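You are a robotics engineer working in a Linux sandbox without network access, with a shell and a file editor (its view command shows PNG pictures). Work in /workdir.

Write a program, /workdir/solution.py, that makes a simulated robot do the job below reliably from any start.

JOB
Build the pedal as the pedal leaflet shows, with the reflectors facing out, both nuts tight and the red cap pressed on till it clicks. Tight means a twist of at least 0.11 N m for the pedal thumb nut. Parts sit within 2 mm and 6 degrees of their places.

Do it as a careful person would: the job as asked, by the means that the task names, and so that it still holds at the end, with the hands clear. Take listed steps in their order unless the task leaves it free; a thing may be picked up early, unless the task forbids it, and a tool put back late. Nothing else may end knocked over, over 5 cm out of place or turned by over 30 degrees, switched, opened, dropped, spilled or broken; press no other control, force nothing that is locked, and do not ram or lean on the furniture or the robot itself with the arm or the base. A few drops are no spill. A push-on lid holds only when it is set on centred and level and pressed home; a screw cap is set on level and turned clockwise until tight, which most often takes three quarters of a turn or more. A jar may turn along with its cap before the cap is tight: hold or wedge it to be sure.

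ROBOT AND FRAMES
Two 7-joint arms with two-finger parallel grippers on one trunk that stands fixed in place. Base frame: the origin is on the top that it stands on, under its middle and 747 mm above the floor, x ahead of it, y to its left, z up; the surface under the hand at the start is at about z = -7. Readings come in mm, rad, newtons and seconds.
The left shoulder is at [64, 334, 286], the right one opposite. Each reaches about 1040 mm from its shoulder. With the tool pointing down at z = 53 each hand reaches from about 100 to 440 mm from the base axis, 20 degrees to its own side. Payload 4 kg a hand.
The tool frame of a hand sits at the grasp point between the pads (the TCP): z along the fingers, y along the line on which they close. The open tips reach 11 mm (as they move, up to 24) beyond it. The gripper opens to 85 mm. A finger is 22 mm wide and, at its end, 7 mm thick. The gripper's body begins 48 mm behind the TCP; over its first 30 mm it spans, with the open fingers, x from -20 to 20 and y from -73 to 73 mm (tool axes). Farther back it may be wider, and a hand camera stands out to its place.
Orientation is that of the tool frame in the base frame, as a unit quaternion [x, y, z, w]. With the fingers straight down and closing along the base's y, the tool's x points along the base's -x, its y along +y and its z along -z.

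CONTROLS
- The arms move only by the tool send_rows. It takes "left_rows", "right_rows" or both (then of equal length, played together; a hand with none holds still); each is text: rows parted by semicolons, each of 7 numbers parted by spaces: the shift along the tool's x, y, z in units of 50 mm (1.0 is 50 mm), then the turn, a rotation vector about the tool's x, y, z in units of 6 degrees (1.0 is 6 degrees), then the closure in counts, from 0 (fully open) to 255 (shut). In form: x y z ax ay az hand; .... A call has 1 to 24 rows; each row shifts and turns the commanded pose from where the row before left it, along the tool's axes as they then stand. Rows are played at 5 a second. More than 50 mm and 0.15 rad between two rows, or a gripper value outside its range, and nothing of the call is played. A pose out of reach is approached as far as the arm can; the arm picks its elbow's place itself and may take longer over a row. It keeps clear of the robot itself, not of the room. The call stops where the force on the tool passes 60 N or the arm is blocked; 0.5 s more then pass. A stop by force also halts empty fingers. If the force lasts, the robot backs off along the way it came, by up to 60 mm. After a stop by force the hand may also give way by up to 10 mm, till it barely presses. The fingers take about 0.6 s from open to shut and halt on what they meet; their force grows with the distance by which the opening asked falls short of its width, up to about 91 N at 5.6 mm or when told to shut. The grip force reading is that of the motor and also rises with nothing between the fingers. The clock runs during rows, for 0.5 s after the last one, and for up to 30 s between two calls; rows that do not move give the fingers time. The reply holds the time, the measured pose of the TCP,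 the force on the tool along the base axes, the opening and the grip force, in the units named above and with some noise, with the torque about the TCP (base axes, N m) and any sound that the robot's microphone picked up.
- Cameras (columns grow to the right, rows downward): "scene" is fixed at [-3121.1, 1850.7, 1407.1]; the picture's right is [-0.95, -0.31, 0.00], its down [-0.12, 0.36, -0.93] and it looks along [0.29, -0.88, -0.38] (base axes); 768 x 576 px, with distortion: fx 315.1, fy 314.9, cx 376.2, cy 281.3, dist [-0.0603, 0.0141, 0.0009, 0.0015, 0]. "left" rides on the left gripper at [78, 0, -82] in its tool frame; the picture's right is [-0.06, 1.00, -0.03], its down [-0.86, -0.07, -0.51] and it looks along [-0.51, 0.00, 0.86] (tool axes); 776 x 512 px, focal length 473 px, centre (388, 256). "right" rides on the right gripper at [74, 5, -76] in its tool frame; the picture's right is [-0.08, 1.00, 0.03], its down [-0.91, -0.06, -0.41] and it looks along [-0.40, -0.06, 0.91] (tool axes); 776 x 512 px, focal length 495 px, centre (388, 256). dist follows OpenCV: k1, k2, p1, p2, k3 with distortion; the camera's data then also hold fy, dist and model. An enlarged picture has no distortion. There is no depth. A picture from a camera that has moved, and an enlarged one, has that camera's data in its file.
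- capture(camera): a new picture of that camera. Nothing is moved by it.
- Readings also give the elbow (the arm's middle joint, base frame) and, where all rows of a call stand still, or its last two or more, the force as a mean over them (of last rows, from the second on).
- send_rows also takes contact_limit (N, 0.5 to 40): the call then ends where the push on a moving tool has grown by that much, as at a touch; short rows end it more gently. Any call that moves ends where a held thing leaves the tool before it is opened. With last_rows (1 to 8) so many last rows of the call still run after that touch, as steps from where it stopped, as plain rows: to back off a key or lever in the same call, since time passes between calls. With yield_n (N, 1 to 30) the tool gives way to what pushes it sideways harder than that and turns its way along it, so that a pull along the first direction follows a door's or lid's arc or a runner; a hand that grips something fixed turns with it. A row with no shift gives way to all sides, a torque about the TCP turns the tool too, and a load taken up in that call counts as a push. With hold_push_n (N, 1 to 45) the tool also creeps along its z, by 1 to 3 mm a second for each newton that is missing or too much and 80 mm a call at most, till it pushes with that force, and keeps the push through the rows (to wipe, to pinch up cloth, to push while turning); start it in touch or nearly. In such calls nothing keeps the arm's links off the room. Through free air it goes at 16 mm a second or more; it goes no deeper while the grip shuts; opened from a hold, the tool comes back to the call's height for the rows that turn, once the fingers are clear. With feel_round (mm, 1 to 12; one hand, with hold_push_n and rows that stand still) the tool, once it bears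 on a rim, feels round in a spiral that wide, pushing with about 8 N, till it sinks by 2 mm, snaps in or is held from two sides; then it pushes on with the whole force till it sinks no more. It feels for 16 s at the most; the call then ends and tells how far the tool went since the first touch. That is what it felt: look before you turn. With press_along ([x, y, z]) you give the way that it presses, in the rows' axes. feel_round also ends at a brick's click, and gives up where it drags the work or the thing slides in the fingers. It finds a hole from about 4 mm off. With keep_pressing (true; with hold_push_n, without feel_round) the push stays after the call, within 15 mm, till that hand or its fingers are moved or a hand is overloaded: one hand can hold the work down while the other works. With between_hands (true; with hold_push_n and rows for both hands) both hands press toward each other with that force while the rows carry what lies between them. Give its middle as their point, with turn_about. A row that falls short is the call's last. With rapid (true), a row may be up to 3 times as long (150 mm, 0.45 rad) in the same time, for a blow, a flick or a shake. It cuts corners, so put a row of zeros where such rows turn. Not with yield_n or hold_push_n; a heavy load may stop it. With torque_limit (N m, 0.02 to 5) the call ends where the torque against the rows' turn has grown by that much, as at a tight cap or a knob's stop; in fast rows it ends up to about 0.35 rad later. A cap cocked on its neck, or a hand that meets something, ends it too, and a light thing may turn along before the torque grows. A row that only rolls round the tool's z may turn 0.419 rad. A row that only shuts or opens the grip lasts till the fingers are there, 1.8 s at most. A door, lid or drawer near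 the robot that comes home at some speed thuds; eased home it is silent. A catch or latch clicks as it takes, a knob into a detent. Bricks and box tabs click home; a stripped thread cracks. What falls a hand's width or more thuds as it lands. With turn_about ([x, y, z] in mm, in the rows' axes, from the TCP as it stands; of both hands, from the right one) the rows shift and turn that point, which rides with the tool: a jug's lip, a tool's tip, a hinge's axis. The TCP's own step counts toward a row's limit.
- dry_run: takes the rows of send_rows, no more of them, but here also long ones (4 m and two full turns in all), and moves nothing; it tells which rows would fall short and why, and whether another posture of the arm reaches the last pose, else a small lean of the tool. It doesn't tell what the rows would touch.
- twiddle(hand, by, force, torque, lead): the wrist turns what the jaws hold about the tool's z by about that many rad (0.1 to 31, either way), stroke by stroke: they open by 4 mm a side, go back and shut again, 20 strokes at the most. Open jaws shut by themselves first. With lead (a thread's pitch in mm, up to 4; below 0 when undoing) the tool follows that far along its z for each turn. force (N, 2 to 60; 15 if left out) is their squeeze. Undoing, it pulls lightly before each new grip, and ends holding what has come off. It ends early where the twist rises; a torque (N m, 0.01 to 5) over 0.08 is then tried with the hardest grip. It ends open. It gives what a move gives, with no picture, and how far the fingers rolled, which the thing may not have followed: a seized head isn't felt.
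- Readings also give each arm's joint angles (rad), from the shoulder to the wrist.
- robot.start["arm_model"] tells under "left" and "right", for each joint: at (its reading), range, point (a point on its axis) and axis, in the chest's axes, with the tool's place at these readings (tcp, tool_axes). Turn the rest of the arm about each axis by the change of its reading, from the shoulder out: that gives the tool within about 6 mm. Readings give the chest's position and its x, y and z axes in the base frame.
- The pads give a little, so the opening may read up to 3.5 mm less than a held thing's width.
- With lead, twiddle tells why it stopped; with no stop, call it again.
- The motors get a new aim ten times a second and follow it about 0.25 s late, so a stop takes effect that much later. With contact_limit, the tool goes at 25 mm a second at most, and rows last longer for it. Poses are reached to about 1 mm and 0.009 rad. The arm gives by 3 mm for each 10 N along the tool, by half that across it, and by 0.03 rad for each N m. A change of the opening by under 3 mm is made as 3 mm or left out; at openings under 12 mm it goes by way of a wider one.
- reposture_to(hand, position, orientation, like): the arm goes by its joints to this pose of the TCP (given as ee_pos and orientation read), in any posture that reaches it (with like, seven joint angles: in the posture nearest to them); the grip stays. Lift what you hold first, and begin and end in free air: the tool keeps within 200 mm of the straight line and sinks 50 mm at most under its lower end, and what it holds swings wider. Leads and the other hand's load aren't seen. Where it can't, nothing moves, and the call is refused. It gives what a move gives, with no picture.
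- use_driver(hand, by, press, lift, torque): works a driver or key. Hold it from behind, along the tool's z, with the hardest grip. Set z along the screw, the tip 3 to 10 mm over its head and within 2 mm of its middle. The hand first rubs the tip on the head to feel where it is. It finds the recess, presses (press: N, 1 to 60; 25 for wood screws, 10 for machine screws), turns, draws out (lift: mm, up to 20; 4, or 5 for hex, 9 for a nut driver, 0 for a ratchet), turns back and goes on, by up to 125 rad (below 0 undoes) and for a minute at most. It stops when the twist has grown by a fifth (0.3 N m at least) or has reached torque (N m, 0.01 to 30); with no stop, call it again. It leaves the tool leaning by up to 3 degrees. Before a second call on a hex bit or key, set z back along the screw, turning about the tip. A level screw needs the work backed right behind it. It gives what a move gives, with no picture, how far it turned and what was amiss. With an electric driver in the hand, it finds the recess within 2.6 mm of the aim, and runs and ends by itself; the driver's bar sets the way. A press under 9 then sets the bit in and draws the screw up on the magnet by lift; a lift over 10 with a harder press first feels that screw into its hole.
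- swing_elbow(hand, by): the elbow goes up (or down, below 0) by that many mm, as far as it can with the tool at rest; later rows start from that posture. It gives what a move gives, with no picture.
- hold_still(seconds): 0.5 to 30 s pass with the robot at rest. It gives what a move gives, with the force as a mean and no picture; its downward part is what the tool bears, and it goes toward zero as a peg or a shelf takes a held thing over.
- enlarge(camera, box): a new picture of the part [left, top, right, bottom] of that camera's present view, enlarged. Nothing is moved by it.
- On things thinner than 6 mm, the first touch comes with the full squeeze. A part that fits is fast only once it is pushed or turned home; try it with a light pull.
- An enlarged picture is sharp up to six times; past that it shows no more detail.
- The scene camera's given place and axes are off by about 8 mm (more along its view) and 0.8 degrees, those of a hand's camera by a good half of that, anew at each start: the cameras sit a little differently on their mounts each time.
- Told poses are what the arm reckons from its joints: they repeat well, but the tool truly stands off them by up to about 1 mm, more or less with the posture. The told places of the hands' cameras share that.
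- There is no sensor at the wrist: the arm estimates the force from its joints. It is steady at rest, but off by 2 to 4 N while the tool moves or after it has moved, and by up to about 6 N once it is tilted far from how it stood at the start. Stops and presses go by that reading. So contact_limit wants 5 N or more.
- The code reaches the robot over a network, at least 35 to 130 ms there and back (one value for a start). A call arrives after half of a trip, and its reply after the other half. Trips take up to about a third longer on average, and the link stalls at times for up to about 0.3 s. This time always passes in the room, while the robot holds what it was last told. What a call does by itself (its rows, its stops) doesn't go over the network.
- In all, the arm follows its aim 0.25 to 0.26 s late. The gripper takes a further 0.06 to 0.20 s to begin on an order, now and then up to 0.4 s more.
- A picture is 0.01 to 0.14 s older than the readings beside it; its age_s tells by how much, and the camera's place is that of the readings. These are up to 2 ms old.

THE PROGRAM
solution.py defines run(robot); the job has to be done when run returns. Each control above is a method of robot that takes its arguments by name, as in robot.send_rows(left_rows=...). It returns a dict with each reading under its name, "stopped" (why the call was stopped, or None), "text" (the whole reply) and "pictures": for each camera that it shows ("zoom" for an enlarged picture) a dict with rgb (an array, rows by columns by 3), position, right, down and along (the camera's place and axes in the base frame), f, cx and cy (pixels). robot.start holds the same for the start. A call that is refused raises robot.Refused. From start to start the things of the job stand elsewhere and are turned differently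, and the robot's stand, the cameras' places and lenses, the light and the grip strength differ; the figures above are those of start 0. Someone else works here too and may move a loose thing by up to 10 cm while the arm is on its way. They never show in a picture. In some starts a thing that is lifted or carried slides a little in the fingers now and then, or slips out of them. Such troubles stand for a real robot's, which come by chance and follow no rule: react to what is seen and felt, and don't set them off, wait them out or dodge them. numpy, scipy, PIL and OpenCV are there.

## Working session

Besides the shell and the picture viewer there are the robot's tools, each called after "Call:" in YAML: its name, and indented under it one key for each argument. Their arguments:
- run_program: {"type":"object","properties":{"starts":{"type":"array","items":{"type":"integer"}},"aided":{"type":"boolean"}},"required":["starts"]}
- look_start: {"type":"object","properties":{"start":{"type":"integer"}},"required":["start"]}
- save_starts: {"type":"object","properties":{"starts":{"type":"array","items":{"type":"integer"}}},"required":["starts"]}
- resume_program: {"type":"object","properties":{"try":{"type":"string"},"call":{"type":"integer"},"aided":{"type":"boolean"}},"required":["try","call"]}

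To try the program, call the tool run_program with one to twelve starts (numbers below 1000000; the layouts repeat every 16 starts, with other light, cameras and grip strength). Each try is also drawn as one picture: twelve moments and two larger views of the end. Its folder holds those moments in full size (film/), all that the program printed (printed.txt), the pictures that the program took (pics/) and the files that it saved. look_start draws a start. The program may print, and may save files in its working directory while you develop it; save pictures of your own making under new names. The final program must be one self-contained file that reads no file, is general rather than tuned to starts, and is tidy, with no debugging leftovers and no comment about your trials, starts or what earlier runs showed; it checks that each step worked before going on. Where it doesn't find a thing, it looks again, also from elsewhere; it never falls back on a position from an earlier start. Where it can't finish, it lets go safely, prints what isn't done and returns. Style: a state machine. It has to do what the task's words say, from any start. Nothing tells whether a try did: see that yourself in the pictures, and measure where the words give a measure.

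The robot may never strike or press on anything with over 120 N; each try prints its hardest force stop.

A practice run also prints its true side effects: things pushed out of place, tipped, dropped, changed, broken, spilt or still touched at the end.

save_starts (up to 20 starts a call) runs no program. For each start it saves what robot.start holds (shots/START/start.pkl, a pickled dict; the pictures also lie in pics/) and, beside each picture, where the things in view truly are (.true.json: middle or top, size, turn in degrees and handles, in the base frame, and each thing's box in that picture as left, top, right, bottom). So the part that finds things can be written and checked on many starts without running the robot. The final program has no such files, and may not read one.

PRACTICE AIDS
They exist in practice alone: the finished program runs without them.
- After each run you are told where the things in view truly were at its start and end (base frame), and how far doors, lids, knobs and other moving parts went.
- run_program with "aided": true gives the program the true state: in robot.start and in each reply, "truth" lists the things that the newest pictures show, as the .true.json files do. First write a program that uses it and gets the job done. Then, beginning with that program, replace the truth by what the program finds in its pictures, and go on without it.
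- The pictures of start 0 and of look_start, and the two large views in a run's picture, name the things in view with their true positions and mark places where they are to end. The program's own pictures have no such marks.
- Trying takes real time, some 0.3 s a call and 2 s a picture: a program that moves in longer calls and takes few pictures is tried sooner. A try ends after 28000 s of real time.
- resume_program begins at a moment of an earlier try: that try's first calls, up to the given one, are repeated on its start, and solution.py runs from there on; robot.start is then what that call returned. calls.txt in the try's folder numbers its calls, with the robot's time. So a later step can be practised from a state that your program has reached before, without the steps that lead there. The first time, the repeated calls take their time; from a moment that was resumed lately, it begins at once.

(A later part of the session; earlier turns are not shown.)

```bash
cd /workdir && cat src/c_fit.py src/d_hand.py
```

```text
# --------------------------------------------------------------------------- pictures and edge fitting


class View:
    """One picture of a hand camera. The hand's correction turns the told camera into the true one."""

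    def __init__(self, picture, hand, gap):
        self.hand, self.gap = hand, gap
        self.rgb = np.ascontiguousarray(picture["rgb"])
        self.focal = float(picture["f"])
        self.centre = np.array([picture["cx"], picture["cy"]], float) - 0.5
        self.size = np.array(self.rgb.shape[1::-1])
        self.told = camera_pose(picture)
        self.tone = np.log(cv2.GaussianBlur(self.rgb.astype(np.float32), (0, 0), 0.7) + 40)

    @property
    def camera(self):
        return self.told @ self.hand.correction

    @property
    def tool(self):
        return self.told @ inv(self.hand.told_mount)

    def pixels(self, in_camera):
        return self.centre + self.focal * in_camera[..., :2] / np.maximum(in_camera[..., 2:], 1.0)

    def project(self, points):
        return self.pixels(carry(inv(self.camera), points))

    def holds(self, pixels, border=3):
        return np.all((pixels > border) & (pixels < self.size - 1 - border), -1)

    def fingers(self):
        return jaws_shape(round(self.gap * 2) / 2), self.tool

    def shows(self, points):
        """Which points of the base frame lie in the picture and clear of the fingers."""
        jaws, tool = self.fingers()
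        hidden = jaws.hides(carry(inv(tool), points), self.hand.mount[:3, 3], 1.0)
        return self.holds(self.project(points)) & ~hidden


def camera_pose(picture):
    axes = np.array([picture["right"], picture["down"], picture["along"]], float).T
    return frame(picture["position"], Rotation.from_matrix(axes).as_matrix())


def sample(image, pixels):
    return cv2.remap(image, pixels.astype(np.float32), None, cv2.INTER_LINEAR,
                     borderMode=cv2.BORDER_REPLICATE)


class Sight:
    """A shape in one view; place(x) gives its pose in the camera for the unknowns x."""

    def __init__(self, view, shape, place, screens=()):
        self.view, self.shape, self.place = view, shape, place
        self.screens = [(other, inv(pose) @ view.camera) for other, pose in screens]

    def visible(self, x):
        pose = self.place(x)
        eye = inv(pose)[:3, 3]
        weights = self.shape.weights(eye)
        chosen = np.flatnonzero(weights)
        points = carry(pose, self.shape.points[chosen])
        tangents = unit(self.shape.tangents[chosen] @ pose[:3, :3].T)
        across = np.linalg.norm(np.cross(tangents, unit(points)), axis=1)
        keep = (points[:, 2] > 20) & self.view.holds(self.view.pixels(points), 6) & (across > 0.15)
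        keep &= ~self.shape.hides(self.shape.points[chosen], eye, -0.05)
        for other, from_camera in self.screens:
            keep &= ~other.hides(carry(from_camera, points), from_camera[:3, 3], -0.1)
        return chosen[keep], (weights[chosen] * across)[keep]

    def scan(self, x, sigma, offsets):
        """Edge strength across each visible edge point, at offsets given in mm at the thing.

        Returns the strengths, how each point moves across its edge with x (mm per sigma),
        the points' weights and the size of a pixel there."""
        chosen, weights = self.visible(x)
        if len(chosen) < 3:
            return None
        view, own = self.view, self.shape.points[chosen]
        pose = self.place(x)
        points = carry(pose, own)
        pixels, grain = view.pixels(points), points[:, 2] / view.focal
        along = unit(view.pixels(carry(pose, own + 0.1 * self.shape.tangents[chosen])) - pixels)
        normal = along[:, ::-1] * [1, -1]
        moved = [view.pixels(carry(self.place(x + 0.01 * step), own)) - pixels for step in np.diag(sigma)]
        slopes = 100 * np.sum(np.array(moved) * normal, 2).T * grain[:, None]
        line = pixels[:, None] + (offsets / grain[:, None])[..., None] * normal[:, None]
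        half = np.maximum(1.0, 0.7 * (offsets[1] - offsets[0]) / grain)[:, None, None] * normal[:, None]
        rise = sum(sample(view.tone, line + half + k * along[:, None])
                   - sample(view.tone, line - half + k * along[:, None]) for k in (-1.5, 0, 1.5)) / 3
        drift = sample(view.tone, line + along[:, None]) - sample(view.tone, line - along[:, None])
        return np.maximum(contrast(rise) - contrast(drift), 0), slopes, weights, grain


def contrast(change):
    """The size of a change of tone; a change of hue counts double, as shadows have little of it."""
    grey = change.mean(-1, keepdims=True)
    return np.sqrt(grey[..., 0] ** 2 + 4 * np.mean((change - grey) ** 2, -1))


def scan_all(sights, x, sigma, offsets):
    scans = [s for s in (sight.scan(x, sigma, offsets) for sight in sights) if s is not None]
    return [np.concatenate(part) for part in zip(*scans)] if scans else None


def search_step(sights, x, sigma, reach):
    """The change of x, within about reach mm, that lays the most edge points on edges."""
    offsets = np.linspace(-1.4 * reach, 1.4 * reach, 57)
    scan = scan_all(sights, x, sigma, offsets)
    if scan is None:
        return np.zeros(len(x))
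    strength, slopes, weights, _ = (part[::1 + len(scan[0]) // 500] for part in scan)
    merit = (strength / (strength + 0.1) * weights[:, None]).astype(np.float32)
    merit[:, [0, -1]] = merit.mean(1, keepdims=True)
    random = np.random.default_rng(0)
    stiffness = np.eye(len(x)) + slopes.T @ slopes / len(slopes) * len(x) * (1.6 / reach) ** 2
    spread = np.linalg.cholesky(inv(stiffness))
    best, rows = np.zeros((1, len(x))), np.arange(len(merit))
    for width, blur in ((1.0, 2.0), (0.4, 1.2), (0.15, 0.7)):
        tries = best[random.integers(len(best), size=900)] + width * random.normal(size=(900, len(x))) @ spread.T
        tries = np.r_[best, tries]
        columns = np.rint((tries @ slopes.T - offsets[0]) / (offsets[1] - offsets[0]))
        soft = cv2.GaussianBlur(merit, (13, 1), blur)
        scores = soft[rows, np.clip(columns, 0, len(offsets) - 1).astype(int)].mean(1)
        best = tries[np.argsort(0.001 * np.sum(tries ** 2, 1) - scores)[:12]]
    return best[0] * sigma


def nearest_edges(strength, offsets, expected, tolerance):
    """For each edge point, the offset and strength of the likeliest edge near the expected offset."""
    before, here, after = strength[:, :-2], strength[:, 1:-1], strength[:, 2:]
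    peak = (here >= before) & (here > after)
    shift = np.clip(0.5 * (before - after) / np.minimum(before - 2 * here + after, -1e-9), -0.5, 0.5)
    place = offsets[1:-1] + shift * (offsets[1] - offsets[0])
    merit = peak * here / (here + 0.3) * np.exp(-0.5 * ((place - expected[:, None]) / tolerance[:, None]) ** 2)
    pick = np.arange(len(merit)), merit.argmax(1)
    return place[pick], here[pick] * peak[pick]


def fit(sights, guess, sigma, reach, start=None):
    """Fit the unknowns to the edges in the pictures. Returns them and the share of edges found."""
    guess, sigma = np.array(guess, float), np.array(sigma, float)
    x = np.array(guess if start is None else start, float)
    while reach > 0.9:
        x += search_step(sights, x, sigma, reach)
        reach /= 3
    quality, doubt = 0.0, 0.15 if len({sight.view for sight in sights}) == 1 else 0.35
    for slack in (2.0, 1.0):
        grain = max(np.linalg.norm(carry(s.place(x), s.shape.points.mean(0))) / s.view.focal for s in sights)
        offsets = np.linspace(-1, 1, 49) * max(1.2, 5 * grain)
        scan = scan_all(sights, x, sigma, offsets)
        if scan is None:
            return x, 0.0
        strength, slopes, weights, grains = scan
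        tolerance = slack * np.hypot(doubt, 0.8 * grains)
        step = np.zeros(len(x))
        for _ in range(5):
            place, found = nearest_edges(strength, offsets, slopes @ step, tolerance)
            agree = found ** 2 / (found ** 2 + 0.05 ** 2) / (1 + ((place - slopes @ step) / tolerance) ** 4)
            trust = 0.3 * weights * agree / tolerance ** 2
            step = np.linalg.solve((slopes.T * trust) @ slopes + np.eye(len(x)),
                                   slopes.T @ (trust * place) - (x - guess) / sigma)
        x += step * sigma
        quality = np.sum(weights * agree) / (np.sum(weights) + 5)
    return x, quality


def nudged(pose, x, pivot=(0, 0, 0)):
    """The pose shifted by x[:3] and turned about its own pivot by x[3:6], along the outer axes."""
    middle = carry(pose, pivot)
    return frame(middle + x[:3], spin(x[3:6])) @ frame(-middle) @ pose


def fit_pose(views, shape, pose, sigma, reach, screens=(), pivot=(0, 0, 0), scale=1.0, axes=np.eye(4)):
    """Refine a thing's pose; sigma counts along the given axes. Returns the pose and the fit's quality.

    Its size is left a little free, lest a small error in that be read as a large one in distance."""
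    local = inv(axes) @ pose

    def place(x, back):
        return back @ nudged(local, x, pivot) @ frame(-x[6] * np.array(pivot)) @ grow(scale * (1 + x[6]))

    sights = [Sight(view, shape, functools.partial(place, back=inv(view.camera) @ axes), [view.fingers(), *screens])
              for view in views]
    x, quality = fit(sights, np.zeros(7), np.maximum([*sigma, 0.012], 1e-3), reach)
    return axes @ nudged(local, x, pivot), quality


CAMERA_SIGMA = np.array([3.0, 3.0, 6.0, 0.3, 0.3, 0.3])


def correction_of(x):
    return frame(x[:3], spin(x[3:6]))


def finger_sights(views):
    """Both finger pads in each view. The unknowns correct the camera, then each view's opening."""
    def place(x, index, side):
        gap = views[index].gap + x[6 + index]
        mount = views[index].hand.told_mount @ correction_of(x)
        return inv(mount) @ frame([0, side * (gap / 2 + 3.95), tip_reach(gap)])

    sights = [Sight(view, STRIP, functools.partial(place, index=index, side=side))
              for index, view in enumerate(views) for side in (-1, 1)]
    return sights, np.r_[CAMERA_SIGMA, [0.25] * len(views)]


def fit_camera_to_fingers(views):
    """Where a hand's camera truly sits, from pictures of its own fingers at several openings."""
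    sights, sigma = finger_sights(views)
    starts = [np.r_[0, down, along, np.zeros(len(sigma) - 3)] for down in (0, -4, 4) for along in (0, -6, 6, -13, 13)]
    x, _ = max((fit(sights, 0 * sigma, sigma, 8, start) for start in starts), key=lambda result: result[1])
    return correction_of(x)


def fit_camera_to_bench(finger_views, views, board, jig, scale):
    """Fit a hand's camera, the board, the jig that stands on it and the kit's scale together."""
    sights, sigma = finger_sights(finger_views)
    sigma = np.r_[sigma, [2, 2, 0.3], [2, 2, 1], 3, 0.01]

    def poses(x):
        for pose, (dx, dy, yaw), rise in ((board, x[-8:-5], 0), (jig, x[-5:-2], JIG_RISE)):
            yield nudged(pose, np.array([dx, dy, x[-2] + x[-1] * rise - pose[2, 3], 0, 0, yaw]))

    def place(x, view, index):
        return inv(view.told @ correction_of(x)) @ list(poses(x))[index] @ grow(x[-1])

    for view in views:
        sights += [Sight(view, BOARD, functools.partial(place, view=view, index=0),
                         [view.fingers(), (JIG.shape, jig @ grow(scale))]),
                   Sight(view, JIG.shape, functools.partial(place, view=view, index=1), [view.fingers()])]
    guess = np.r_[np.zeros(len(sigma) - 2), board[2, 3], scale]
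    known = views[0].hand.correction
    x = np.r_[known[:3, 3], unspin(known[:3, :3]), guess[6:]]
    for reach in (2.5, 0, 0, 0):
        x, _ = fit(sights, guess, sigma, reach, x)
    return correction_of(x), *poses(x), x[-1]
# --------------------------------------------------------------------------- the arms

WRIST_BACK, UPPER_ARM, FOREARM = 309.5, 420.8, 314.4


def tool_rotation(heading, pitch=0.0):
    """Fingers down with the camera toward the heading; pitch swings the fingers toward the camera."""
    return spin(heading * Z) @ np.diag([1.0, -1.0, -1.0]) @ spin(pitch * Y)


def heading_of(pose):
    return bearing_of(np.cross(Z, pose[:3, 1]))


def counts_of(gap):
    return int(np.clip(round(255 * (1 - gap / 85.0)), 0, 255))


class Trouble(Exception):
    """A step did not go as planned."""


class Hand:
    """One arm with its gripper and camera. aim is the commanded pose, pose the measured one."""

    def __init__(self, robot, name):
        self.robot, self.name = robot, name
        self.side = 1 if name == "left" else -1
        start = robot.start
        foot, shoulder = np.array(start["arm_model"][name]["point"][:2]) + start["chest position"]
        self.shoulder = np.array([foot[0], foot[1], shoulder[2]])
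        self.clicked = False
        self.read(start)
        self.aim, self.readings = self.pose, 1
        self.counts = counts_of(self.gap)
        self.told_mount = inv(self.pose) @ camera_pose(start["pictures"][name])
        self.focal = float(start["pictures"][name]["f"])
        self.correction, self.white = np.eye(4), np.full(3, 130.0)
        self.parking = frame([140, self.side * 640, 330], tool_rotation(self.side * 75))

    # ---- readings

    def read(self, reply):
        self.reply = reply
        rotation = Rotation.from_quat(reply[self.name + "_orientation"]).as_matrix()
        self.pose = frame(reply[self.name + "_ee_pos"], rotation)
        self.force = np.array(reply[self.name + "_wrist_force"], float)
        self.gap = float(reply[self.name + "_finger_gap"])
        self.squeeze = float(reply[self.name + "_gripper_force"])
        self.joints = np.array(reply[self.name + "_joint angles"], float)
        self.clicked |= any(sound in str(reply.get("heard")) for sound in ("snap", "click"))
        return reply

    @property
    def mount(self):
        return self.told_mount @ self.correction

    def capture(self):
        return View(self.robot.capture(camera=self.name)["pictures"][self.name], self, self.gap)

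    def zoom(self, points):
        """An enlarged picture that holds these points of the base frame."""
        seen = carry(inv(self.pose @ self.mount), points)
        size = np.array([776.0, 512.0])
        pixels = np.clip(size / 2 + self.focal * seen[:, :2] / np.maximum(seen[:, 2:], 1), 0, size)
        span = size * np.clip(np.max((np.ptp(pixels, axis=0) + 24) / size), 1 / 5, 1)
        corner = np.clip((pixels.min(0) + pixels.max(0) - span) / 2, 0, size - span)
        box = [int(v) for v in (*corner, *(corner + span))]
        return View(self.robot.enlarge(camera=self.name, box=box)["pictures"]["zoom"], self, self.gap)

    # ---- kinematics

    def wrist(self, pose):
        """Where the wrist is from the shoulder."""
        return pose[:3, 3] - WRIST_BACK * pose[:3, 2] - self.shoulder

    def posture(self, pose):
        """The joint angles for a tool pose, with the elbow up."""
        reach = self.wrist(pose)
        length, outward = np.linalg.norm(reach), unit(reach * [1, 1, 0])
        hinge = np.array([-outward[1], outward[0], 0])
        bend = np.arccos(np.clip((length ** 2 - UPPER_ARM ** 2 - FOREARM ** 2) / (2 * UPPER_ARM * FOREARM), -1, 1))
        lean = np.arccos(reach[2] / length) - np.arctan2(FOREARM * np.sin(bend), UPPER_ARM + FOREARM * np.cos(bend))
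        forearm = np.sin(lean + bend) * outward + np.cos(lean + bend) * Z
        inward = np.cos(lean + bend) * outward - np.sin(lean + bend) * Z
        fingers = pose[:3, 2]
        return np.array([-self.side * np.arctan2(outward[1], outward[0]), lean, 0.0, bend,
                         self.side * np.arctan2(fingers @ hinge, fingers @ inward),
                         np.arccos(np.clip(fingers @ forearm, -1, 1)),
                         -self.side * np.arctan2(forearm @ pose[:3, 1], forearm @ pose[:3, 0])])

    def strain(self, pose):
        """A cost that grows toward the ends of the arm's range, and is infinite beyond them."""
        length = np.linalg.norm(self.wrist(pose))
        swivel, _, _, _, twist, bend, roll = np.abs(np.degrees(self.posture(pose)))
        if not 252 < length < 718 or swivel > 150 or twist > 120 or not 8 < bend < 112 or roll > 162:
            return np.inf
        return (8 * ramp(length, 280, 252) + 10 * ramp(length, 640, 718) + 8 * ramp(twist, 60, 120)
                + 8 * ramp(bend, 30, 8) + 8 * ramp(bend, 95, 112) + 10 * ramp(roll, 110, 162) + roll / 60)

    def wound_heading(self, pose, roll=0.0):
        """The tool's heading, counted so that the wrist's last joint is nearest to that angle."""
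        middle = bearing_of(self.wrist(pose)) - self.side * np.degrees(roll)
        return middle + wrap(heading_of(pose) - middle)

    def route(self, goals, step):
        """Poses from the aim through the goals, one for each row. The wrist never winds through its stop."""
        poses, start, heading = [], self.aim, self.wound_heading(self.aim, self.joints[6])
        for goal in goals:
            sweep = wrap(heading_of(goal) - heading)
            if abs(sweep) > 10:
                sweep = self.wound_heading(goal) - heading
            lean = tool_rotation(heading).T @ start[:3, :3]
            swing = unspin(lean.T @ tool_rotation(heading + sweep).T @ goal[:3, :3])
            shift = goal[:3, 3] - start[:3, 3]
            count = np.ceil(max(np.linalg.norm(shift) / step, (np.linalg.norm(swing) + abs(sweep)) / 8, 1e-6))
            poses += [frame(start[:3, 3] + t * shift, tool_rotation(heading + t * sweep) @ lean @ spin(t * swing))
                      for t in np.arange(1, count + 1) / count]
            start, heading = goal, heading + sweep
        return poses

    # ---- motion

    def rows(self, poses):
        rows, last = [], self.aim
        for pose in poses:
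            change = inv(last) @ pose
            numbers = [*(change[:3, 3] / 50), *(unspin(change[:3, :3]) / 6)]
            rows.append(" ".join(f"{v:.6f}" for v in numbers) + f" {self.counts}")
            last = pose
        return {self.name + "_rows": "; ".join(rows)}

    def play(self, poses, **options):
        """Play one row for each pose. Returns why the robot stopped, or None."""
        for first in range(0, len(poses), 24):
            batch = poses[first:first + 24]
            reply = self.read(self.robot.send_rows(**self.rows(batch), **options))
            self.aim = batch[-1]
            if reply["stopped"] or "hold_push_n" in options:
                self.forget_aim()
            if reply["stopped"]:
                return reply["stopped"]
        return None

    def forget_aim(self):
        self.aim, self.readings = self.pose, 0

    def miss(self, goal):
        """How far the tool stands from a pose, in mm, with 1 mm for each degree."""
        change = inv(goal) @ self.pose
        return np.linalg.norm(change[:3, 3]) + np.linalg.norm(unspin(change[:3, :3]))

    def go(self, *goals, step=40.0, **options):
        """Move through free air. Each arrival also sharpens the estimate of the commanded pose."""
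        stopped = self.play(self.route(goals, step) + [goals[-1]], **options)
        if stopped:
            raise Trouble(f"the {self.name} arm was stopped on its way: {stopped}")
        for _ in range(3):
            self.readings = min(self.readings + 1, 4) if self.miss(goals[-1]) < 3 else 1
            change = inv(self.aim) @ self.pose
            self.aim = self.aim @ frame(change[:3, 3] / self.readings, spin(unspin(change[:3, :3]) / self.readings))
            if self.miss(goals[-1]) < 3:
                return
            if self.miss(goals[-1]) > 25:
                break
            self.play(self.route(goals[-1:], 10.0) + [goals[-1]])
        raise Trouble(f"the {self.name} arm fell short of its aim")

    def try_out(self, goals):
        """Ask the robot whether it could follow this way."""
        poses = self.route(goals, 200.0)
        keep = np.unique(np.linspace(0, len(poses) - 1, 24).round().astype(int))
        if "every row is in reach" not in self.robot.dry_run(**self.rows([poses[i] for i in keep]))["text"]:
            raise Trouble(f"the {self.name} arm can't follow the planned way")

    def approach(self, goal, step, limit):
        """Move till the goal or a touch. Returns whether something was touched."""
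        before = self.force
        stopped = self.play(self.route([goal], step), contact_limit=limit)
        return bool(stopped) or np.linalg.norm(self.force - before) > limit

    def push_down(self, force, seconds, **options):
        """Press straight down where the tool stands."""
        down = [float(v) for v in -self.aim[2, :3]]
        return self.play([self.aim] * round(5 * seconds), hold_push_n=force, press_along=down, **options)

    def open_to(self, gap):
        if self.counts != counts_of(gap):
            self.counts = counts_of(gap)
            self.play([self.aim])

    def grips(self, width):
        return self.squeeze > 8 and width - 3.3 < self.gap < width + 2.5

    def twiddle(self, **options):
        reply = self.read(self.robot.twiddle(hand=self.name, **options))
        self.counts = counts_of(self.gap)
        self.forget_aim()
        return reply

    def is_twisted(self):
        return abs(self.joints[0]) > 2.5 or abs(self.joints[2]) > 1.8 or abs(self.joints[4]) > 2.0

    def untwist(self):
        """Go by the joints to the plain elbow-up posture at the parking place."""
        self.read(self.robot.reposture_to(
            hand=self.name, position=self.parking[:3, 3].tolist(), like=self.posture(self.parking).tolist(),
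            orientation=Rotation.from_matrix(self.parking[:3, :3]).as_quat().tolist()))
        self.forget_aim()
```

```bash
cd /workdir && cat src/e_find.py src/f_bench.py
```

```text
# --------------------------------------------------------------------------- finding things

WORK_AREA = np.array([[-40.0, -680.0], [560.0, 680.0]])
EDGE_COS, EDGE_SIN, COUNT = range(NAVY + 1, NAVY + 4)


def colours_of(rgb, white):
    """How much each pixel has of each colour class; white is the board's colour in that camera."""
    red, green, blue = np.moveaxis(np.log(rgb / np.float32(white) + 0.06), -1, 0)
    warmth = red - blue
    is_red = ramp(red - green - 0.2 * (green - blue), 0.5, 0.75)
    is_amber = ramp(warmth, 0.6, 0.95) * (1 - is_red)
    is_black = ramp(np.maximum(red, blue), -0.45, -0.75) * ramp(np.abs(warmth), 0.35, 0.15)
    is_blue = ramp(warmth, -0.1, -0.35)
    is_navy = is_blue * ramp(red + blue - 2 * green, 0.05, 0.3)
    return np.stack([is_amber, is_red, is_black, is_blue, is_navy], -1)


def edges_of(rgb):
    """Edges, at half the size, as vectors of up to unit length along twice the angle of their normals."""
    tone = np.log(rgb + np.float32(40)) @ np.float32(2 * np.eye(3) - 1 / 3)
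    dx, dy = (cv2.Sobel(tone, -1, *order, scale=0.25) for order in ((1, 0), (0, 1)))
    xx, yy, xy = (halved(np.einsum("ijk,ijk->ij", a, b) / 3) for a, b in ((dx, dx), (dy, dy), (dx, dy)))
    return np.stack([xx - yy, 2 * xy], -1) / (xx + yy + 0.11 ** 2)[..., None]


def halved(image):
    return cv2.resize(image, None, fx=0.5, fy=0.5, interpolation=cv2.INTER_AREA)


def level_grid(low, high, cell, z):
    xs, ys = np.meshgrid(*(np.arange(a, b, cell) for a, b in zip(low, high)))
    return np.stack([xs, ys, np.full_like(xs, z)], -1)


class Stack:
    """Views laid over each other on level planes, seen from above. Only what lies in a plane is sharp there."""

    def __init__(self, views, area, cell, floor):
        self.cell, self.floor = cell, floor
        self.places = level_grid(*area, cell, floor)
        self.sheets = [sheet for sheet in (self.flatten(view, area) for view in views) if sheet]
        self.layers = {}

    def flatten(self, view, area):
        """A view's colours, edges and coverage on the floor plane, with its corner and its eye."""
        coarse = level_grid(area[0] - 90, area[1] + 90, 4 * self.cell, self.floor)
        shown = view.shows(coarse.reshape(-1, 3)).reshape(coarse.shape[:2]).astype(np.uint8)
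        left, top, width, height = cv2.boundingRect(shown)
        if min(width, height) < 3:
            return None
        corner = coarse[top, left, :2] - 1.5 * self.cell
        fine = level_grid(corner - self.cell / 4, corner + (4 * np.array([width, height]) - 0.5) * self.cell,
                          self.cell / 2, self.floor)
        eye = view.camera[:3, 3]
        blur = 0.25 * self.cell * view.focal / (eye[2] - self.floor)
        rgb = sample(cv2.GaussianBlur(view.rgb, (0, 0), blur), view.project(fine))
        cover = np.kron(cv2.erode(shown, None)[top:top + height, left:left + width], np.ones((4, 4), np.float32))
        features = np.dstack([colours_of(halved(rgb), view.hand.white), edges_of(rgb), np.ones_like(cover)])
        return features * cover[..., None], corner, eye

    def layer(self, z):
        """The mean colours and edges of the views on the plane nearest to that height, and their count."""
        index = round((z - self.floor) / 3)
        if index not in self.layers:
            total = np.zeros((*self.places.shape[:2], COUNT + 1), np.float32)
            for features, corner, eye in self.sheets:
                spread = (eye[2] - self.floor) / (eye[2] - self.floor - 3 * index)
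                shift = (eye[:2] + spread * (self.places[0, 0, :2] - eye[:2]) - corner) / self.cell
                total += cv2.warpAffine(features, np.c_[spread * np.eye(2), shift], total.shape[1::-1],
                                        flags=cv2.INTER_LINEAR | cv2.WARP_INVERSE_MAP)
            total[..., :COUNT] /= total[..., COUNT:] + 0.3
            self.layers[index] = np.ascontiguousarray(np.moveaxis(total, 2, 0))
        return self.layers[index]

    def gather(self, cells, point, channel):
        """One channel at the cells, each shifted by the point's x and y, on the point's plane."""
        shift = round(point[1] / self.cell) * self.places.shape[1] + round(point[0] / self.cell)
        return self.layer(point[2])[channel].take(cells + shift, mode="clip")

    def score(self, cells, pattern, pose):
        """How much each cell looks like the pattern, which the pose turns and lifts."""
        sides = np.zeros((4, len(cells)), np.float32)
        angles = 2 * (pattern.normals + np.radians(bearing_of(pose[:3, 0])))
        for point, angle, weight, side in zip(carry(pose, pattern.edges), angles, pattern.weights, pattern.sides):
            sides[side] += float(weight * np.cos(angle)) * self.gather(cells, point, EDGE_COS)
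            sides[side] += float(weight * np.sin(angle)) * self.gather(cells, point, EDGE_SIN)
        total = (sides.mean(0) + sides.min(0)) / 2
        for point, weight in zip(carry(pose, pattern.spots), pattern.spot_weights):
            total += float(weight) * self.gather(cells, point, pattern.colour)
        return total


class Pattern:
    """What a thing that lies in a certain way looks like from above: edges, and colour within but not around."""

    def __init__(self, kind, way, period, scale):
        shape = kind.shape
        lying = way @ frame(-kind.middle)
        lying = raised(lying, -carry(lying, shape.points)[:, 2].min())
        self.pose = frame(scale * lying[:3, 3], lying[:3, :3])
        self.colour = kind.colour
        points, tangents = scale * carry(lying, shape.points), shape.tangents @ lying[:3, :3].T
        eye = carry(inv(lying), 5000 * Z)
        weights = shape.weights(eye) * ~shape.hides(shape.points, eye, -0.05) * (np.abs(tangents[:, 2]) < 0.7)
        chosen = np.flatnonzero(weights)
        chosen = chosen[::1 + len(chosen) // 72]
        self.edges = points[chosen]
        self.normals = np.arctan2(tangents[chosen, 0], -tangents[chosen, 1])
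        self.sides = np.where(np.cos(2 * self.normals) > 0, self.edges[:, 0] > 0, 2 + (self.edges[:, 1] > 0))
        self.weights = weights[chosen] / np.bincount(self.sides, weights[chosen])[self.sides]
        self.core = scale * carry(lying, kind.core)
        self.spots, self.spot_weights = self.core, np.full(len(self.core), 0.5 / max(len(self.core), 1))
        if kind.colour in (AMBER, RED, BLACK, NAVY):
            rays = np.c_[circle(1, sides=12), np.zeros(12)]
            extremes = points[np.argmax(points @ (rays + 1e-3 * Z).T, 0)]
            self.spots = np.r_[self.core, extremes + 4 * rays]
            self.spot_weights = np.r_[self.spot_weights, np.full(12, -0.5 / 12)]
        self.radius = np.linalg.norm(points[:, :2], axis=1).max()
        self.period = period

    def yaws(self, cell):
        count = int(np.ceil(np.radians(self.period) * max(self.radius, 12) / (2 * cell)))
        return np.linspace(0, self.period, max(count, 1), endpoint=False)

    def worth_trying(self, stack, level):
        """The cells near which there is enough of the colour, or enough of edges."""
        if self.colour in (AMBER, RED, BLACK):
            colour = stack.layer(level + self.core[:, 2].mean())[self.colour]
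            return cv2.dilate(colour, np.ones((5, 5))).ravel() > 0.3
        edges = np.hypot(*stack.layer(level + np.median(self.edges[:, 2]))[EDGE_COS:COUNT])
        window = int(2 * (min(self.radius, 20) + 3) / stack.cell)
        return cv2.blur(edges, (window, window)).ravel() > 0.035


def proposals(stack, kind, scale, supports, count):
    """The likeliest poses of things of a kind, best first. A support is a height and the cells that it covers."""
    found = []
    for way, period in kind.ways:
        pattern = Pattern(kind, way, period, scale)
        for level, covered in supports:
            cells = np.flatnonzero(covered & pattern.worth_trying(stack, level))
            poses = [frame(level * Z, spin(yaw * Z)) for yaw in pattern.yaws(stack.cell)]
            if len(cells) == 0:
                continue
            scores = np.array([stack.score(cells, pattern, pose) for pose in poses])
            best, places = scores.max(0), stack.places.reshape(-1, 3)[cells] * [1, 1, 0]
            for _ in range(count):
                i = best.argmax()
                if best[i] > 0.1:
                    found.append((best[i], frame(places[i]) @ poses[scores[:, i].argmax()] @ pattern.pose))
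                best[np.linalg.norm(places - places[i], axis=1) < 14] = 0
    return sorted(found, key=lambda entry: -entry[0])[:count]


def find_board(views):
    """The pose of the middle of the grey board's top, its y pointing away from the robot, and the kit's scale."""
    stack = Stack(views, WORK_AREA, 5.0, 5.0)
    layer = stack.layer(5.0)
    grey = (1 - 2.3 * layer[BLUE]) * np.minimum(layer[COUNT], 1)
    around = level_grid([-400.0, -400.0], [401, 401], 5.0, 0.0)
    tries = []
    for yaw in np.arange(-135.0, -45.0, 1.5):
        beyond = np.max(np.abs(around @ spin(yaw * Z))[..., :2] - 0.96 * BOARD_OUTLINE[2], -1)
        scores = cv2.filter2D(grey, -1, -np.sign(beyond) * (np.abs(beyond) < 30), borderType=cv2.BORDER_CONSTANT)
        tries.append((scores.max(), frame(stack.places.reshape(-1, 3)[scores.argmax()], spin(yaw * Z))))
    pose = max(tries, key=lambda entry: entry[0])[1]
    sights = [Sight(view, BOARD, lambda x, back=inv(view.camera): back @ nudged(pose, x) @ grow(x[6]),
                    [view.fingers()]) for view in views]
    sigma = [5, 8, 8, 1e-3, 1e-3, 1, 0.03]
    x, quality = max((fit(sights, [0, 0, z, 0, 0, 0, scale], sigma, 14) for z in (-6, 6) for scale in (0.94, 0.99)),
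                     key=lambda result: result[1])
    return nudged(pose, x), x[6], quality


# --------------------------------------------------------------------------- what is known of the bench


class Part:
    """A part where it was last seen, and how sure that sighting is."""

    def __init__(self, kind, pose, merit=0.0):
        self.kind, self.pose, self.merit = kind, pose, merit

    @property
    def upright(self):
        return self.pose[2, 2] > 0.97 or self.kind.reversible and self.pose[2, 2] < -0.97


def best_of(parts):
    return max(parts, key=lambda part: part.merit)


class Bench:
    """The board, the jig with what has been fitted to it, and the loose parts."""

    def __init__(self, board, scale, columns):
        self.board, self.scale, self.columns = board, scale, columns
        self.jig = None
        self.fitted, self.loose = [], []
        self.off_table = None

    @property
    def board_z(self):
        return self.board[2, 3]

    @property
    def table_z(self):
        return self.board_z - self.scale * BOARD_THICKNESS

    def sized(self, pose):
        return pose @ grow(self.scale)

    def middle(self, part):
        return carry(self.sized(part.pose), part.kind.middle)

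    def points(self, part):
        return carry(self.sized(part.pose), part.kind.shape.points)

    def pedal(self):
        """The jig and the parts on it, whose poses are kept relative to it."""
        return [Part(JIG, self.jig)] + [Part(part.kind, self.jig @ part.pose) for part in self.fitted]

    def screens(self, parts):
        return [(part.kind.shape, self.sized(part.pose)) for part in parts]

    def beyond(self, places, pose, outline):
        """About how far each place lies outside an outline's box; negative within."""
        local = carry(inv(self.sized(pose)), places)[..., :2]
        return np.maximum(local - outline.max(0), outline.min(0) - local).max(-1)

    def board_colour(self, views):
        points = carry(self.sized(self.board), level_grid([-340.0, -90.0], [341, 91], 20, 0).reshape(-1, 3))
        return np.median(np.concatenate([sample(v.rgb, v.project(points)[None])[0, v.shows(points)] for v in views]), 0)

    def map_table(self, views):
        """Notes how far each place lies from the open blue top: there stand leaflets, or the table ends."""
        stack = Stack(views, WORK_AREA, 5.0, self.table_z)
        layer = stack.layer(self.table_z)
        on_board = self.beyond(stack.places, self.board, BOARD_OUTLINE) < 5
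        top = cv2.morphologyEx(np.uint8(on_board | (layer[BLUE] > 0.3)), cv2.MORPH_OPEN, np.ones((3, 3)))
        labels = cv2.connectedComponents(top)[1]
        top = np.uint8(labels == np.median(labels[on_board]))
        top = cv2.morphologyEx(top, cv2.MORPH_CLOSE, cv2.getStructuringElement(cv2.MORPH_ELLIPSE, (13, 13)))
        self.off_table = 5 * cv2.distanceTransform(1 - top, cv2.DIST_L2, 3)

    def distance_off_table(self, places):
        return sample(self.off_table, (places[..., :2] - WORK_AREA[0]) / 5)

    def supports(self, stack, kind):
        """The heights on which a thing of this kind may rest, each with the stack's cells that it covers."""
        places, scale = stack.places, self.scale
        off_board = self.beyond(places, self.board, BOARD_OUTLINE)
        on_table = (off_board > 0) & (self.distance_off_table(places) < 30)
        for column in self.columns:
            on_table &= np.linalg.norm(places[..., :2] - column, axis=-1) > 55
        levels = [(self.table_z, on_table), (self.board_z, off_board < 4)]
        if kind is not JIG:
            off_foot = self.beyond(places, self.jig, FOOT_OUTLINE)
            off_pedal = self.beyond(places, self.jig, stadium(90, 24))
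            levels = [(z, covered & (off_foot > 0)) for z, covered in levels]
            levels.append((self.board_z + scale * FOOT_HEIGHT, (off_foot < 2) & (off_pedal > 3)))
            kinds = [part.kind for part in self.fitted]
            levels.append((self.jig[2, 3] + scale * (BODY_TOP * (BLOCK in kinds) + 3 * (PLATE in kinds)), off_pedal < 0))
            levels += [(self.board_z + scale * height, self.beyond(places, self.board, outline) < kind.size[0] / 3)
                       for outline, height, user in FIXTURES if user is kind]
        return [(z, covered.ravel()) for z, covered in levels if covered.any()]

    def refine(self, views, part, shift, sink, tilt, reach, others=()):
        """Fit a part's pose to the views, given how far off it may be: level, in height and in lean."""
        kind = part.kind
        is_round = abs(part.pose[2, 2]) > 0.97 and not kind.period
        yaw = 0 if is_round else np.degrees(min(shift, 4) / max(kind.size[:2].max() / 2, 6))
        pose, quality = fit_pose(views, kind.shape, part.pose, [shift, shift, sink, tilt, tilt, yaw], reach,
                                 self.screens(others), self.scale * kind.middle, self.scale)
        return Part(kind, pose, quality * self.colour_share(views, Part(kind, pose), others))

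    def colour_share(self, views, part, others=()):
        """1 if the part's own colour shows where it should, down to 0 if it doesn't."""
        if part.kind.colour is None or part.kind is BEARING and abs(part.pose[2, 2]) < 0.7:
            return 1.0
        core, shares = carry(self.sized(part.pose), part.kind.core), [[0.5]]
        for view in views:
            shown = view.shows(core)
            for shape, pose in self.screens(others):
                shown &= ~shape.hides(carry(inv(pose), core), carry(inv(pose), view.camera[:3, 3]), 0)
            rgb = sample(view.rgb, view.project(core)[None])[0, shown]
            shares.append(colours_of(rgb, view.hand.white)[:, part.kind.colour])
        return ramp(np.concatenate(shares).mean(), 0.1, 0.5)

    def find(self, views, stack, kind, tries):
        """Things of a kind that the views may show, the likeliest first."""
        found = []
        for score, pose in proposals(stack, kind, self.scale, self.supports(stack, kind), tries):
            middle = self.middle(Part(kind, pose))
            near = sorted((view for view in views if view.shows(middle[None])[0]),
                          key=lambda view: np.linalg.norm(view.camera[:3, 3] - middle) / view.focal)[:4]
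            if near:
                part = self.refine(near, Part(kind, pose), 1.5 * stack.cell, 0.5, 0, 2 * stack.cell,
                                   [] if kind is JIG else self.pedal())
                found.append(Part(kind, part.pose, part.merit * np.sqrt(min(score, 1))))
        fitted = [] if kind is JIG else [part for part in self.pedal() if part.kind is kind]
        found = [part for part in found if not any(self.overlap(part, other) for other in fitted)]
        return sorted(found, key=lambda part: -part.merit)

    def find_jig(self, views):
        """Look for the jig all over the bench; its x is kept toward where it pointed before."""
        found = self.find(views, Stack(views, WORK_AREA, 3.0, self.table_z), JIG, 2)
        if not found or found[0].merit < 0.3:
            raise Trouble("the jig is not to be seen")
        before = self.board if self.jig is None else self.jig
        self.jig = found[0].pose @ turn(180 * Z * (found[0].pose[:3, 0] @ before[:3, 0] < 0))

    def overlap(self, a, b):
        return any(one.kind.shape.distance(carry(inv(self.sized(one.pose)), [self.middle(other)]))[0] < 5
                   for one, other in ((a, b), (b, a)))

    def take_stock(self, views, wanted, mistaken):
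        """List the loose parts anew. Sightings like those that proved mistaken count less."""
        stack = Stack(views, WORK_AREA, 1.5, self.table_z)
        sightings = [part for kind in dict.fromkeys(wanted) for part in self.find(views, stack, kind, 8)]
        for part in sightings:
            part.merit *= 0.6 ** sum(other.kind is part.kind and self.overlap(part, other) for other in mistaken)
        self.loose, wanted = [], list(wanted)
        for part in sorted(sightings, key=lambda part: -part.merit):
            if part.merit > 0.12 and part.kind in wanted and not any(self.overlap(part, p) for p in self.loose):
                self.loose.append(part)
                wanted.remove(part.kind)

    def study(self, views, part):
        """The best reading of close views of a part's surroundings. It may lean on something there."""
        place, pedal = self.middle(part)[:2], self.pedal()
        stack = Stack(views, np.array([place - 75, place + 75]), 1.0, self.table_z)
        guesses = self.find(views, stack, part.kind, 6)[:3]
        level = [self.refine(views, guess, 1, 0.7, 0, 1, pedal) for guess in guesses + [part]]
        best = best_of(level)
        if best.merit > 0.62:
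            return best
        lean = 12 if part.kind.size.max() > 40 else 30
        starts = [Part(part.kind, nudged(one.pose, np.r_[0, 0, 2, tip], self.scale * part.kind.middle))
                  for one in level for tip in (0 * X, lean * X, -lean * X, lean * Y, -lean * Y)]
        leaning = best_of(self.refine(views, start, 3, 4, lean / 2, 5, pedal) for start in starts)
        leaning = self.refine(views, leaning, 1, 1, lean / 6, 2, pedal)
        return leaning if leaning.merit > best.merit + 0.06 else best

    def twins(self, part, pivot):
        """The part, and the part turned about a pivot in the way that looks much the same from afar."""
        kind, about = part.kind, frame(self.scale * pivot)
        if kind.period != 360 and kind.reversible:
            return [part]
        return [part, Part(kind, part.pose @ about @ turn(180 * (Z if kind.period else X)) @ inv(about))]

    def confirm(self, view, part):
        """A loose part's pose in a close view from above."""
        return best_of(self.refine([view], twin, 2, 0.3, 0, 3.5, self.pedal())
                       for twin in self.twins(part, part.kind.centre))

    def follow_jig(self, view, others=()):
        """Measure the jig anew in a close view. Returns whether it was still about where it had been."""
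        level = raised(self.jig, self.board_z + self.scale * JIG_RISE - self.jig[2, 3])
        seen = self.refine([view], Part(JIG, level), 2, 0.3, 0, 4, [*self.pedal()[1:], *others])
        if seen.merit > 0.35:
            self.jig = seen.pose
        return seen.merit > 0.35

    def block_at(self, x):
        return next(part for part in self.fitted if part.kind is BLOCK and part.pose[0, 3] * x > 0)

    def follow_block(self, view, x, others=()):
        """Measure how the tread block on one side stands on its rod. Returns by how much it is turned."""
        block = self.block_at(x)
        rest = [part for part in self.pedal() if part.kind is not BLOCK]
        seen = self.refine([view], Part(BLOCK, self.jig @ block.pose), 0.8, 0.2, 0, 2, [*rest, *others])
        block.pose = inv(self.jig) @ seen.pose
        return wrap(bearing_of(block.pose[:3, 0]), 180)

    def seat(self, step):
        if step.kind is REFLECTOR:
            return self.jig @ self.block_at(step.x).pose @ frame(self.scale * SLOT_X * X)
        return self.jig @ frame(self.scale * (step.x * X + step.z * Z), spin(180 * Z * (step.x < 0)))

    def find_on_jig(self, view, step):
        """The best reading of a step's part on the jig: home, stuck on its way down, or the wrong way round."""
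        seat, pedal = self.seat(step), self.pedal()
        readings = [self.refine([view], twin, 0.5, 1.0, 1.5, 1.5, pedal)
                    for height in np.arange(0, self.scale * (step.entry - step.z) + 2, 3)
                    for twin in self.twins(Part(step.kind, raised(seat, height)), step.kind.middle)]
        return readings[0] if readings[0].merit > best_of(readings).merit - 0.04 else best_of(readings)

    def find_in_hand(self, view, kind, held):
        """Where a held part sits in the tool frame: about as it was taken, unless it has plainly slid."""
        pivot = carry(inv(held), (tip_reach(view.gap) - kind.bite) * Z)
        twist = 1.0 if kind.period else 0.1
        readings = []
        for sigma, reach, handicap in (([0.4, 0.7, 0.4, 0.7, 1.5, twist], 2, 0), ([0.7, 1, 5, 1.5, 8, twist], 9, 0.08)):
            pose, quality = fit_pose([view], kind.shape, view.tool @ held, sigma, reach, (), pivot, self.scale, view.tool)
            merit = quality * self.colour_share([view], Part(kind, pose)) - handicap
            readings.append(Part(kind, inv(view.tool) @ pose, merit))
        return best_of(readings)
```

```bash
cd /workdir && cat src/g_plan.py
```

```text
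# --------------------------------------------------------------------------- planning


class Terrain:
    """Height maps of what stands on the bench, 1 mm to the cell, with the things widened by several margins."""

    CORNER, SIZE = np.array([-340.0, -980.0]), (1200, 1960)

    def __init__(self, bench, parts):
        board, scale = bench.sized(bench.board), bench.scale
        prisms = [carry(board, layers_of(outline, [height])) for outline, height, _ in [(BOARD_OUTLINE, 0, None), *FIXTURES]]
        prisms += [np.array(layers_of(circle(50, *column), [900])) for column in bench.columns]
        prisms += [carry(bench.sized(part.pose), corners) for part in parts for corners in part.kind.shape.corners]
        places = level_grid(self.CORNER + 2, self.CORNER + self.SIZE, 5.0, 0.0)
        leaflets = np.minimum(1.5 * bench.distance_off_table(places), 280) * (places[..., 0] > 360)
        ground = cv2.resize(np.float32(bench.table_z + leaflets), self.SIZE)
        self.maps = {margin: ground.copy() for margin in (1, 4, 7, 18)}
        for prism in sorted(prisms, key=lambda corners: corners[:, 2].max()):
            outline = cv2.convexHull(np.int32(np.rint(8 * (prism[:, :2] - self.CORNER))))
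            for margin, heights in self.maps.items():
                cv2.fillConvexPoly(heights, outline, prism[:, 2].max(), shift=3)
                cv2.polylines(heights, [outline], True, prism[:, 2].max(), 2 * margin - 1, shift=3)
        self.travel_z = bench.jig[2, 3] + scale * ROD_TOP + 18

    def over(self, points, margin):
        cells = np.clip(np.rint(points[:, :2] - self.CORNER).astype(int), 0, np.array(self.SIZE) - 1)
        return np.min(points[:, 2] - self.maps[margin][cells[:, 1], cells[:, 0]])

    def headroom(self, pose, *gaps, roomy=False):
        """How far the hand could sink from a pose before it touches, or before it comes near if roomy."""
        gaps = tuple(int(round(gap)) for gap in gaps)
        fingers, body = carry(pose, finger_points(gaps)), carry(pose, body_points(max(gaps)))
        if roomy:
            return min(self.over(fingers, 4), self.over(body, 18) - 12)
        return min(self.over(fingers, 1), self.over(body, 7) - 2)

    def aloft(self, pose, load=()):
        """The pose raised, if need be, so that the hand and the points that it holds clear the jig."""
        points = np.r_[finger_points((20,)), body_points(40), np.reshape(load, (-1, 3))]
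        return raised(pose, max(0, self.travel_z - carry(pose, points)[:, 2].min()))

    def way(self, hand, start, goal, load=()):
        """Poses to pass from start to goal, both aloft: straight, or else upright over the middle of the bench."""
        passed = hand.route([start, goal], 40.0)[len(hand.route([start], 40.0)):-1]
        if all(np.isfinite(hand.strain(pose)) and self.headroom(pose, 60, roomy=True) > 0 for pose in passed):
            return [goal]
        stops = [frame([np.clip(x, 240, 330), y, z], tool_rotation(heading_of(pose)))
                 for pose in (start, goal) for x, y, z in [pose[:3, 3]]]
        return [self.aloft(stop, load) for stop in stops] + [goal]


class Grasp:
    """A way for one hand to take a part. The goal is the tool's pose at the seat, or where the part is put down."""

    def __init__(self, hand, pose, width, opening, purchase, cost):
        self.hand, self.pose, self.width, self.opening = hand, pose, width, opening
        self.purchase, self.cost = purchase, cost
        self.to_seat, self.goal = True, None


def pinches(part, scale):
    """Where a part can be pinched: the point, the closing direction, the width, points of contact, a cost."""
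    kind, rotation = part.kind, part.pose[:3, :3]
    up = rotation.T @ Z
    if kind.period:
        directions = [(Y, 0), (-Y, 0), (X, 5), (-X, 5)]
    elif abs(up[2]) > 0.97:
        directions = [(spin(angle * Z) @ X, 0) for angle in range(0, 360, 15)]
    else:
        directions = [(spin(roll * Z) @ unit(np.cross(up, Z)), abs(wrap(roll, 180)))
                      for roll in (0, 180, 20, -20, 160, 200)]
    for direction, cost in directions + [(Z, 20), (-Z, 20)]:
        by_ends = abs(direction[2]) > 0.5
        flat = by_ends or kind.period
        width = scale * (abs(direction @ kind.size) if flat else kind.size[0])
        if abs(direction @ up) > 0.6 or width > 70:
            continue
        heights = [kind.hold, kind.size[2] - kind.hold] if kind.tall else [kind.hold]
        spread = box_points((-4, -4, -4), (4, 4, 4), 2.0) * (1 - np.abs(direction) if flat else Z)
        for height in [kind.middle[2]] if by_ends else heights:
            point = kind.centre * np.abs(direction) * X + height * Z
            if (point - kind.middle) @ up > -12:
                contact = carry(part.pose, scale * np.clip(point + spread, kind.low, kind.high))
                yield carry(part.pose, scale * point), rotation @ direction, width, contact, cost


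def grasps_of(part, scale, hands, terrain):
    """All the grasps of a part that the arms reach and that touch nothing else."""
    for point, closing, width, contact, cost in pinches(part, scale):
        fingers = unit(closing * closing[2] - Z)
        upright = np.c_[np.cross(closing, fingers), closing, fingers]
        for pitch in (0, 10, -10, 20, -20, 30, -30, -38, 45, 52, 60):
            rotation = upright @ spin(pitch * Y)
            centred = frame(point + (part.kind.bite - tip_reach(width)) * rotation[:, 2], rotation)
            able = [hand for hand in hands if np.isfinite(hand.strain(centred))]
            options = []
            for aside, spare in itertools.product((0, 4, -4), (12, 6)) if able else ():
                pose, opening = centred @ frame(aside * X), max(width + spare, 13)
                pose = raised(pose, max(0, 0.2 - terrain.headroom(pose, width, opening)))
                x, _, z = carry(inv(pose), contact).T
                purchase = np.minimum(11 - np.abs(x), tip_reach(width) - z).max()
                if purchase > 1.8:
                    cramped = terrain.headroom(pose, opening, roomy=True) < -1
                    extra = 0.5 * abs(aside) + 12 - spare + 8 * cramped + 10 * ramp(purchase, 5, 2)
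                    options.append((extra, pose, opening, purchase))
                    if extra == 0:
                        break
            if options:
                extra, pose, opening, purchase = min(options, key=lambda option: option[0])
                extra += cost + 0.25 * abs(pitch)
                for hand in able:
                    yield Grasp(hand, pose, width, opening, purchase, extra + hand.strain(pose))


def tool_for(held, middle, up, heading, place):
    """The tool pose that brings a held part's middle to a place, with a direction of the tool frame upward."""
    rotation = tool_rotation(heading) @ swing_onto(up, -Z)
    return frame(place - rotation @ carry(held, middle), rotation)


def standing_end(kind, held):
    """The direction, in the tool frame, that points up when the held part stands as it is fitted."""
    return -held[:3, 2] if kind.reversible and held[2, 2] > 0 else held[:3, 2]


def seating(grasp, kind, held, seat, scale, terrain):
    """The cost and the tool pose with which a held part would be home in its seat; None if there is none."""
    up, middle = standing_end(kind, held), scale * kind.middle
    lean = angle_between(up, -Z)
    if lean > 33 or abs(up[1]) > 0.2 or kind.period and abs(held[1, 1]) < 0.9:
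        return None
    options = []
    for heading in bearing_of(seat[:3, 0]) + np.array([0, 180]):
        pose = tool_for(held, middle, up, heading, carry(seat, middle))
        twist = wrap(bearing_of((pose @ held)[:3, 0]) - bearing_of(seat[:3, 0]), kind.period) if kind.period else 0
        pose = tool_for(held, middle, up, heading - twist, carry(seat, middle))
        short = max(0, -terrain.headroom(pose, grasp.width, grasp.width + 8))
        cost = 0.4 * lean + max(grasp.hand.strain(raised(pose, rise)) for rise in (short, 100))
        if abs(twist) < 30 and short < 40 and np.isfinite(cost):
            options.append((cost, pose))
    return min(options, key=lambda option: option[0], default=None)


def free_spots(bench, others):
    """Clear places on the board, within reach of both hands, where a part can be put down; the best first."""
    board = bench.sized(bench.board)
    spots = carry(board, level_grid([-300.0, -50.0], [301, 71], 20, 0).reshape(-1, 3))
    things = np.concatenate([bench.points(part)[::5] for part in others]
                            + [carry(board, layers_of(outline, [0])) for outline, _, _ in FIXTURES])
    room = np.linalg.norm(spots[:, None, :2] - things[:, :2], axis=2).min(1)
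    merit = np.minimum(room, 70) - 0.15 * np.linalg.norm(spots[:, :2] - [290, 0], axis=1)
    for _ in range(3):
        best = spots[merit.argmax()]
        merit[np.linalg.norm(spots - best, axis=1) < 90] = -np.inf
        yield best


def setting_down(grasp, kind, held, scale, terrain, spots):
    """The cost and the tool pose with which to put a held part down, upright if that can be; or None."""
    points, middle = carry(held @ grow(scale), kind.shape.points), scale * kind.middle
    if kind.period:
        sides = [held[:3, 0], held[:3, 1]] if kind is BLOCK else [held[:3, 0]] if kind is REFLECTOR else []
    else:
        sides = [unit(np.cross(held[:3, 2], X if abs(held[1, 2]) > 0.7 else Y))]
    ways = [(standing_end(kind, held), 0)] + [(sign * side, 100) for side in sides for sign in (1, -1)]
    options = []
    for (up, penalty), (rank, spot) in itertools.product(ways, enumerate(spots)):
        lean = angle_between(up, -Z)
        for heading in range(0, 360, 30) if lean < 65 and abs(up[1]) < 0.4 else ():
            pose = tool_for(held, middle, up, heading, spot)
            pose = raised(pose, spot[2] - carry(pose, points)[:, 2].min())
            cost = penalty + 4 * rank + 0.25 * lean + grasp.hand.strain(pose) + grasp.hand.strain(raised(pose, 140))
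            if np.isfinite(cost):
                drop = max(0, -terrain.headroom(pose, grasp.width, grasp.width + 10))
                if drop < 4:
                    cramped = terrain.headroom(pose, grasp.width + 10, roomy=True) < -drop - 1
                    options.append((cost + 3 * drop + 8 * cramped, raised(pose, drop)))
    return min(options, key=lambda option: option[0], default=None)


def plan_grasp(part, seat, bench, hands, failed):
    """The best grasp from which a part can go to its seat, or else to a place where it is easier to take."""
    others = bench.pedal() + [other for other in bench.loose if other is not part]
    terrain = Terrain(bench, others)
    grasps = list(grasps_of(part, bench.scale, hands, terrain))
    for grasp in grasps:
        grasp.cost += sum(40 * ramp(np.linalg.norm(unspin(old.pose[:3, :3].T @ grasp.pose[:3, :3])), 45, 0)
                          for old in failed if old.hand is grasp.hand)
    grasps.sort(key=lambda grasp: grasp.cost)
    spots, best, least = list(free_spots(bench, others)), None, np.inf
    for to_seat, detour in ((True, 0), (False, 35)):
        for grasp in itertools.takewhile(lambda grasp: grasp.cost + detour < least, grasps):
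            held = inv(grasp.pose) @ part.pose
            onward = (seating(grasp, part.kind, held, seat, bench.scale, terrain) if to_seat
                      else setting_down(grasp, part.kind, held, bench.scale, terrain, spots))
            if onward and grasp.cost + detour + onward[0] < least:
                best, least = grasp, grasp.cost + detour + onward[0]
                best.to_seat, best.goal = to_seat, onward[1]
    if best is None:
        raise Trouble(f"there is no room to take the {part.kind.name}")
    return best
```

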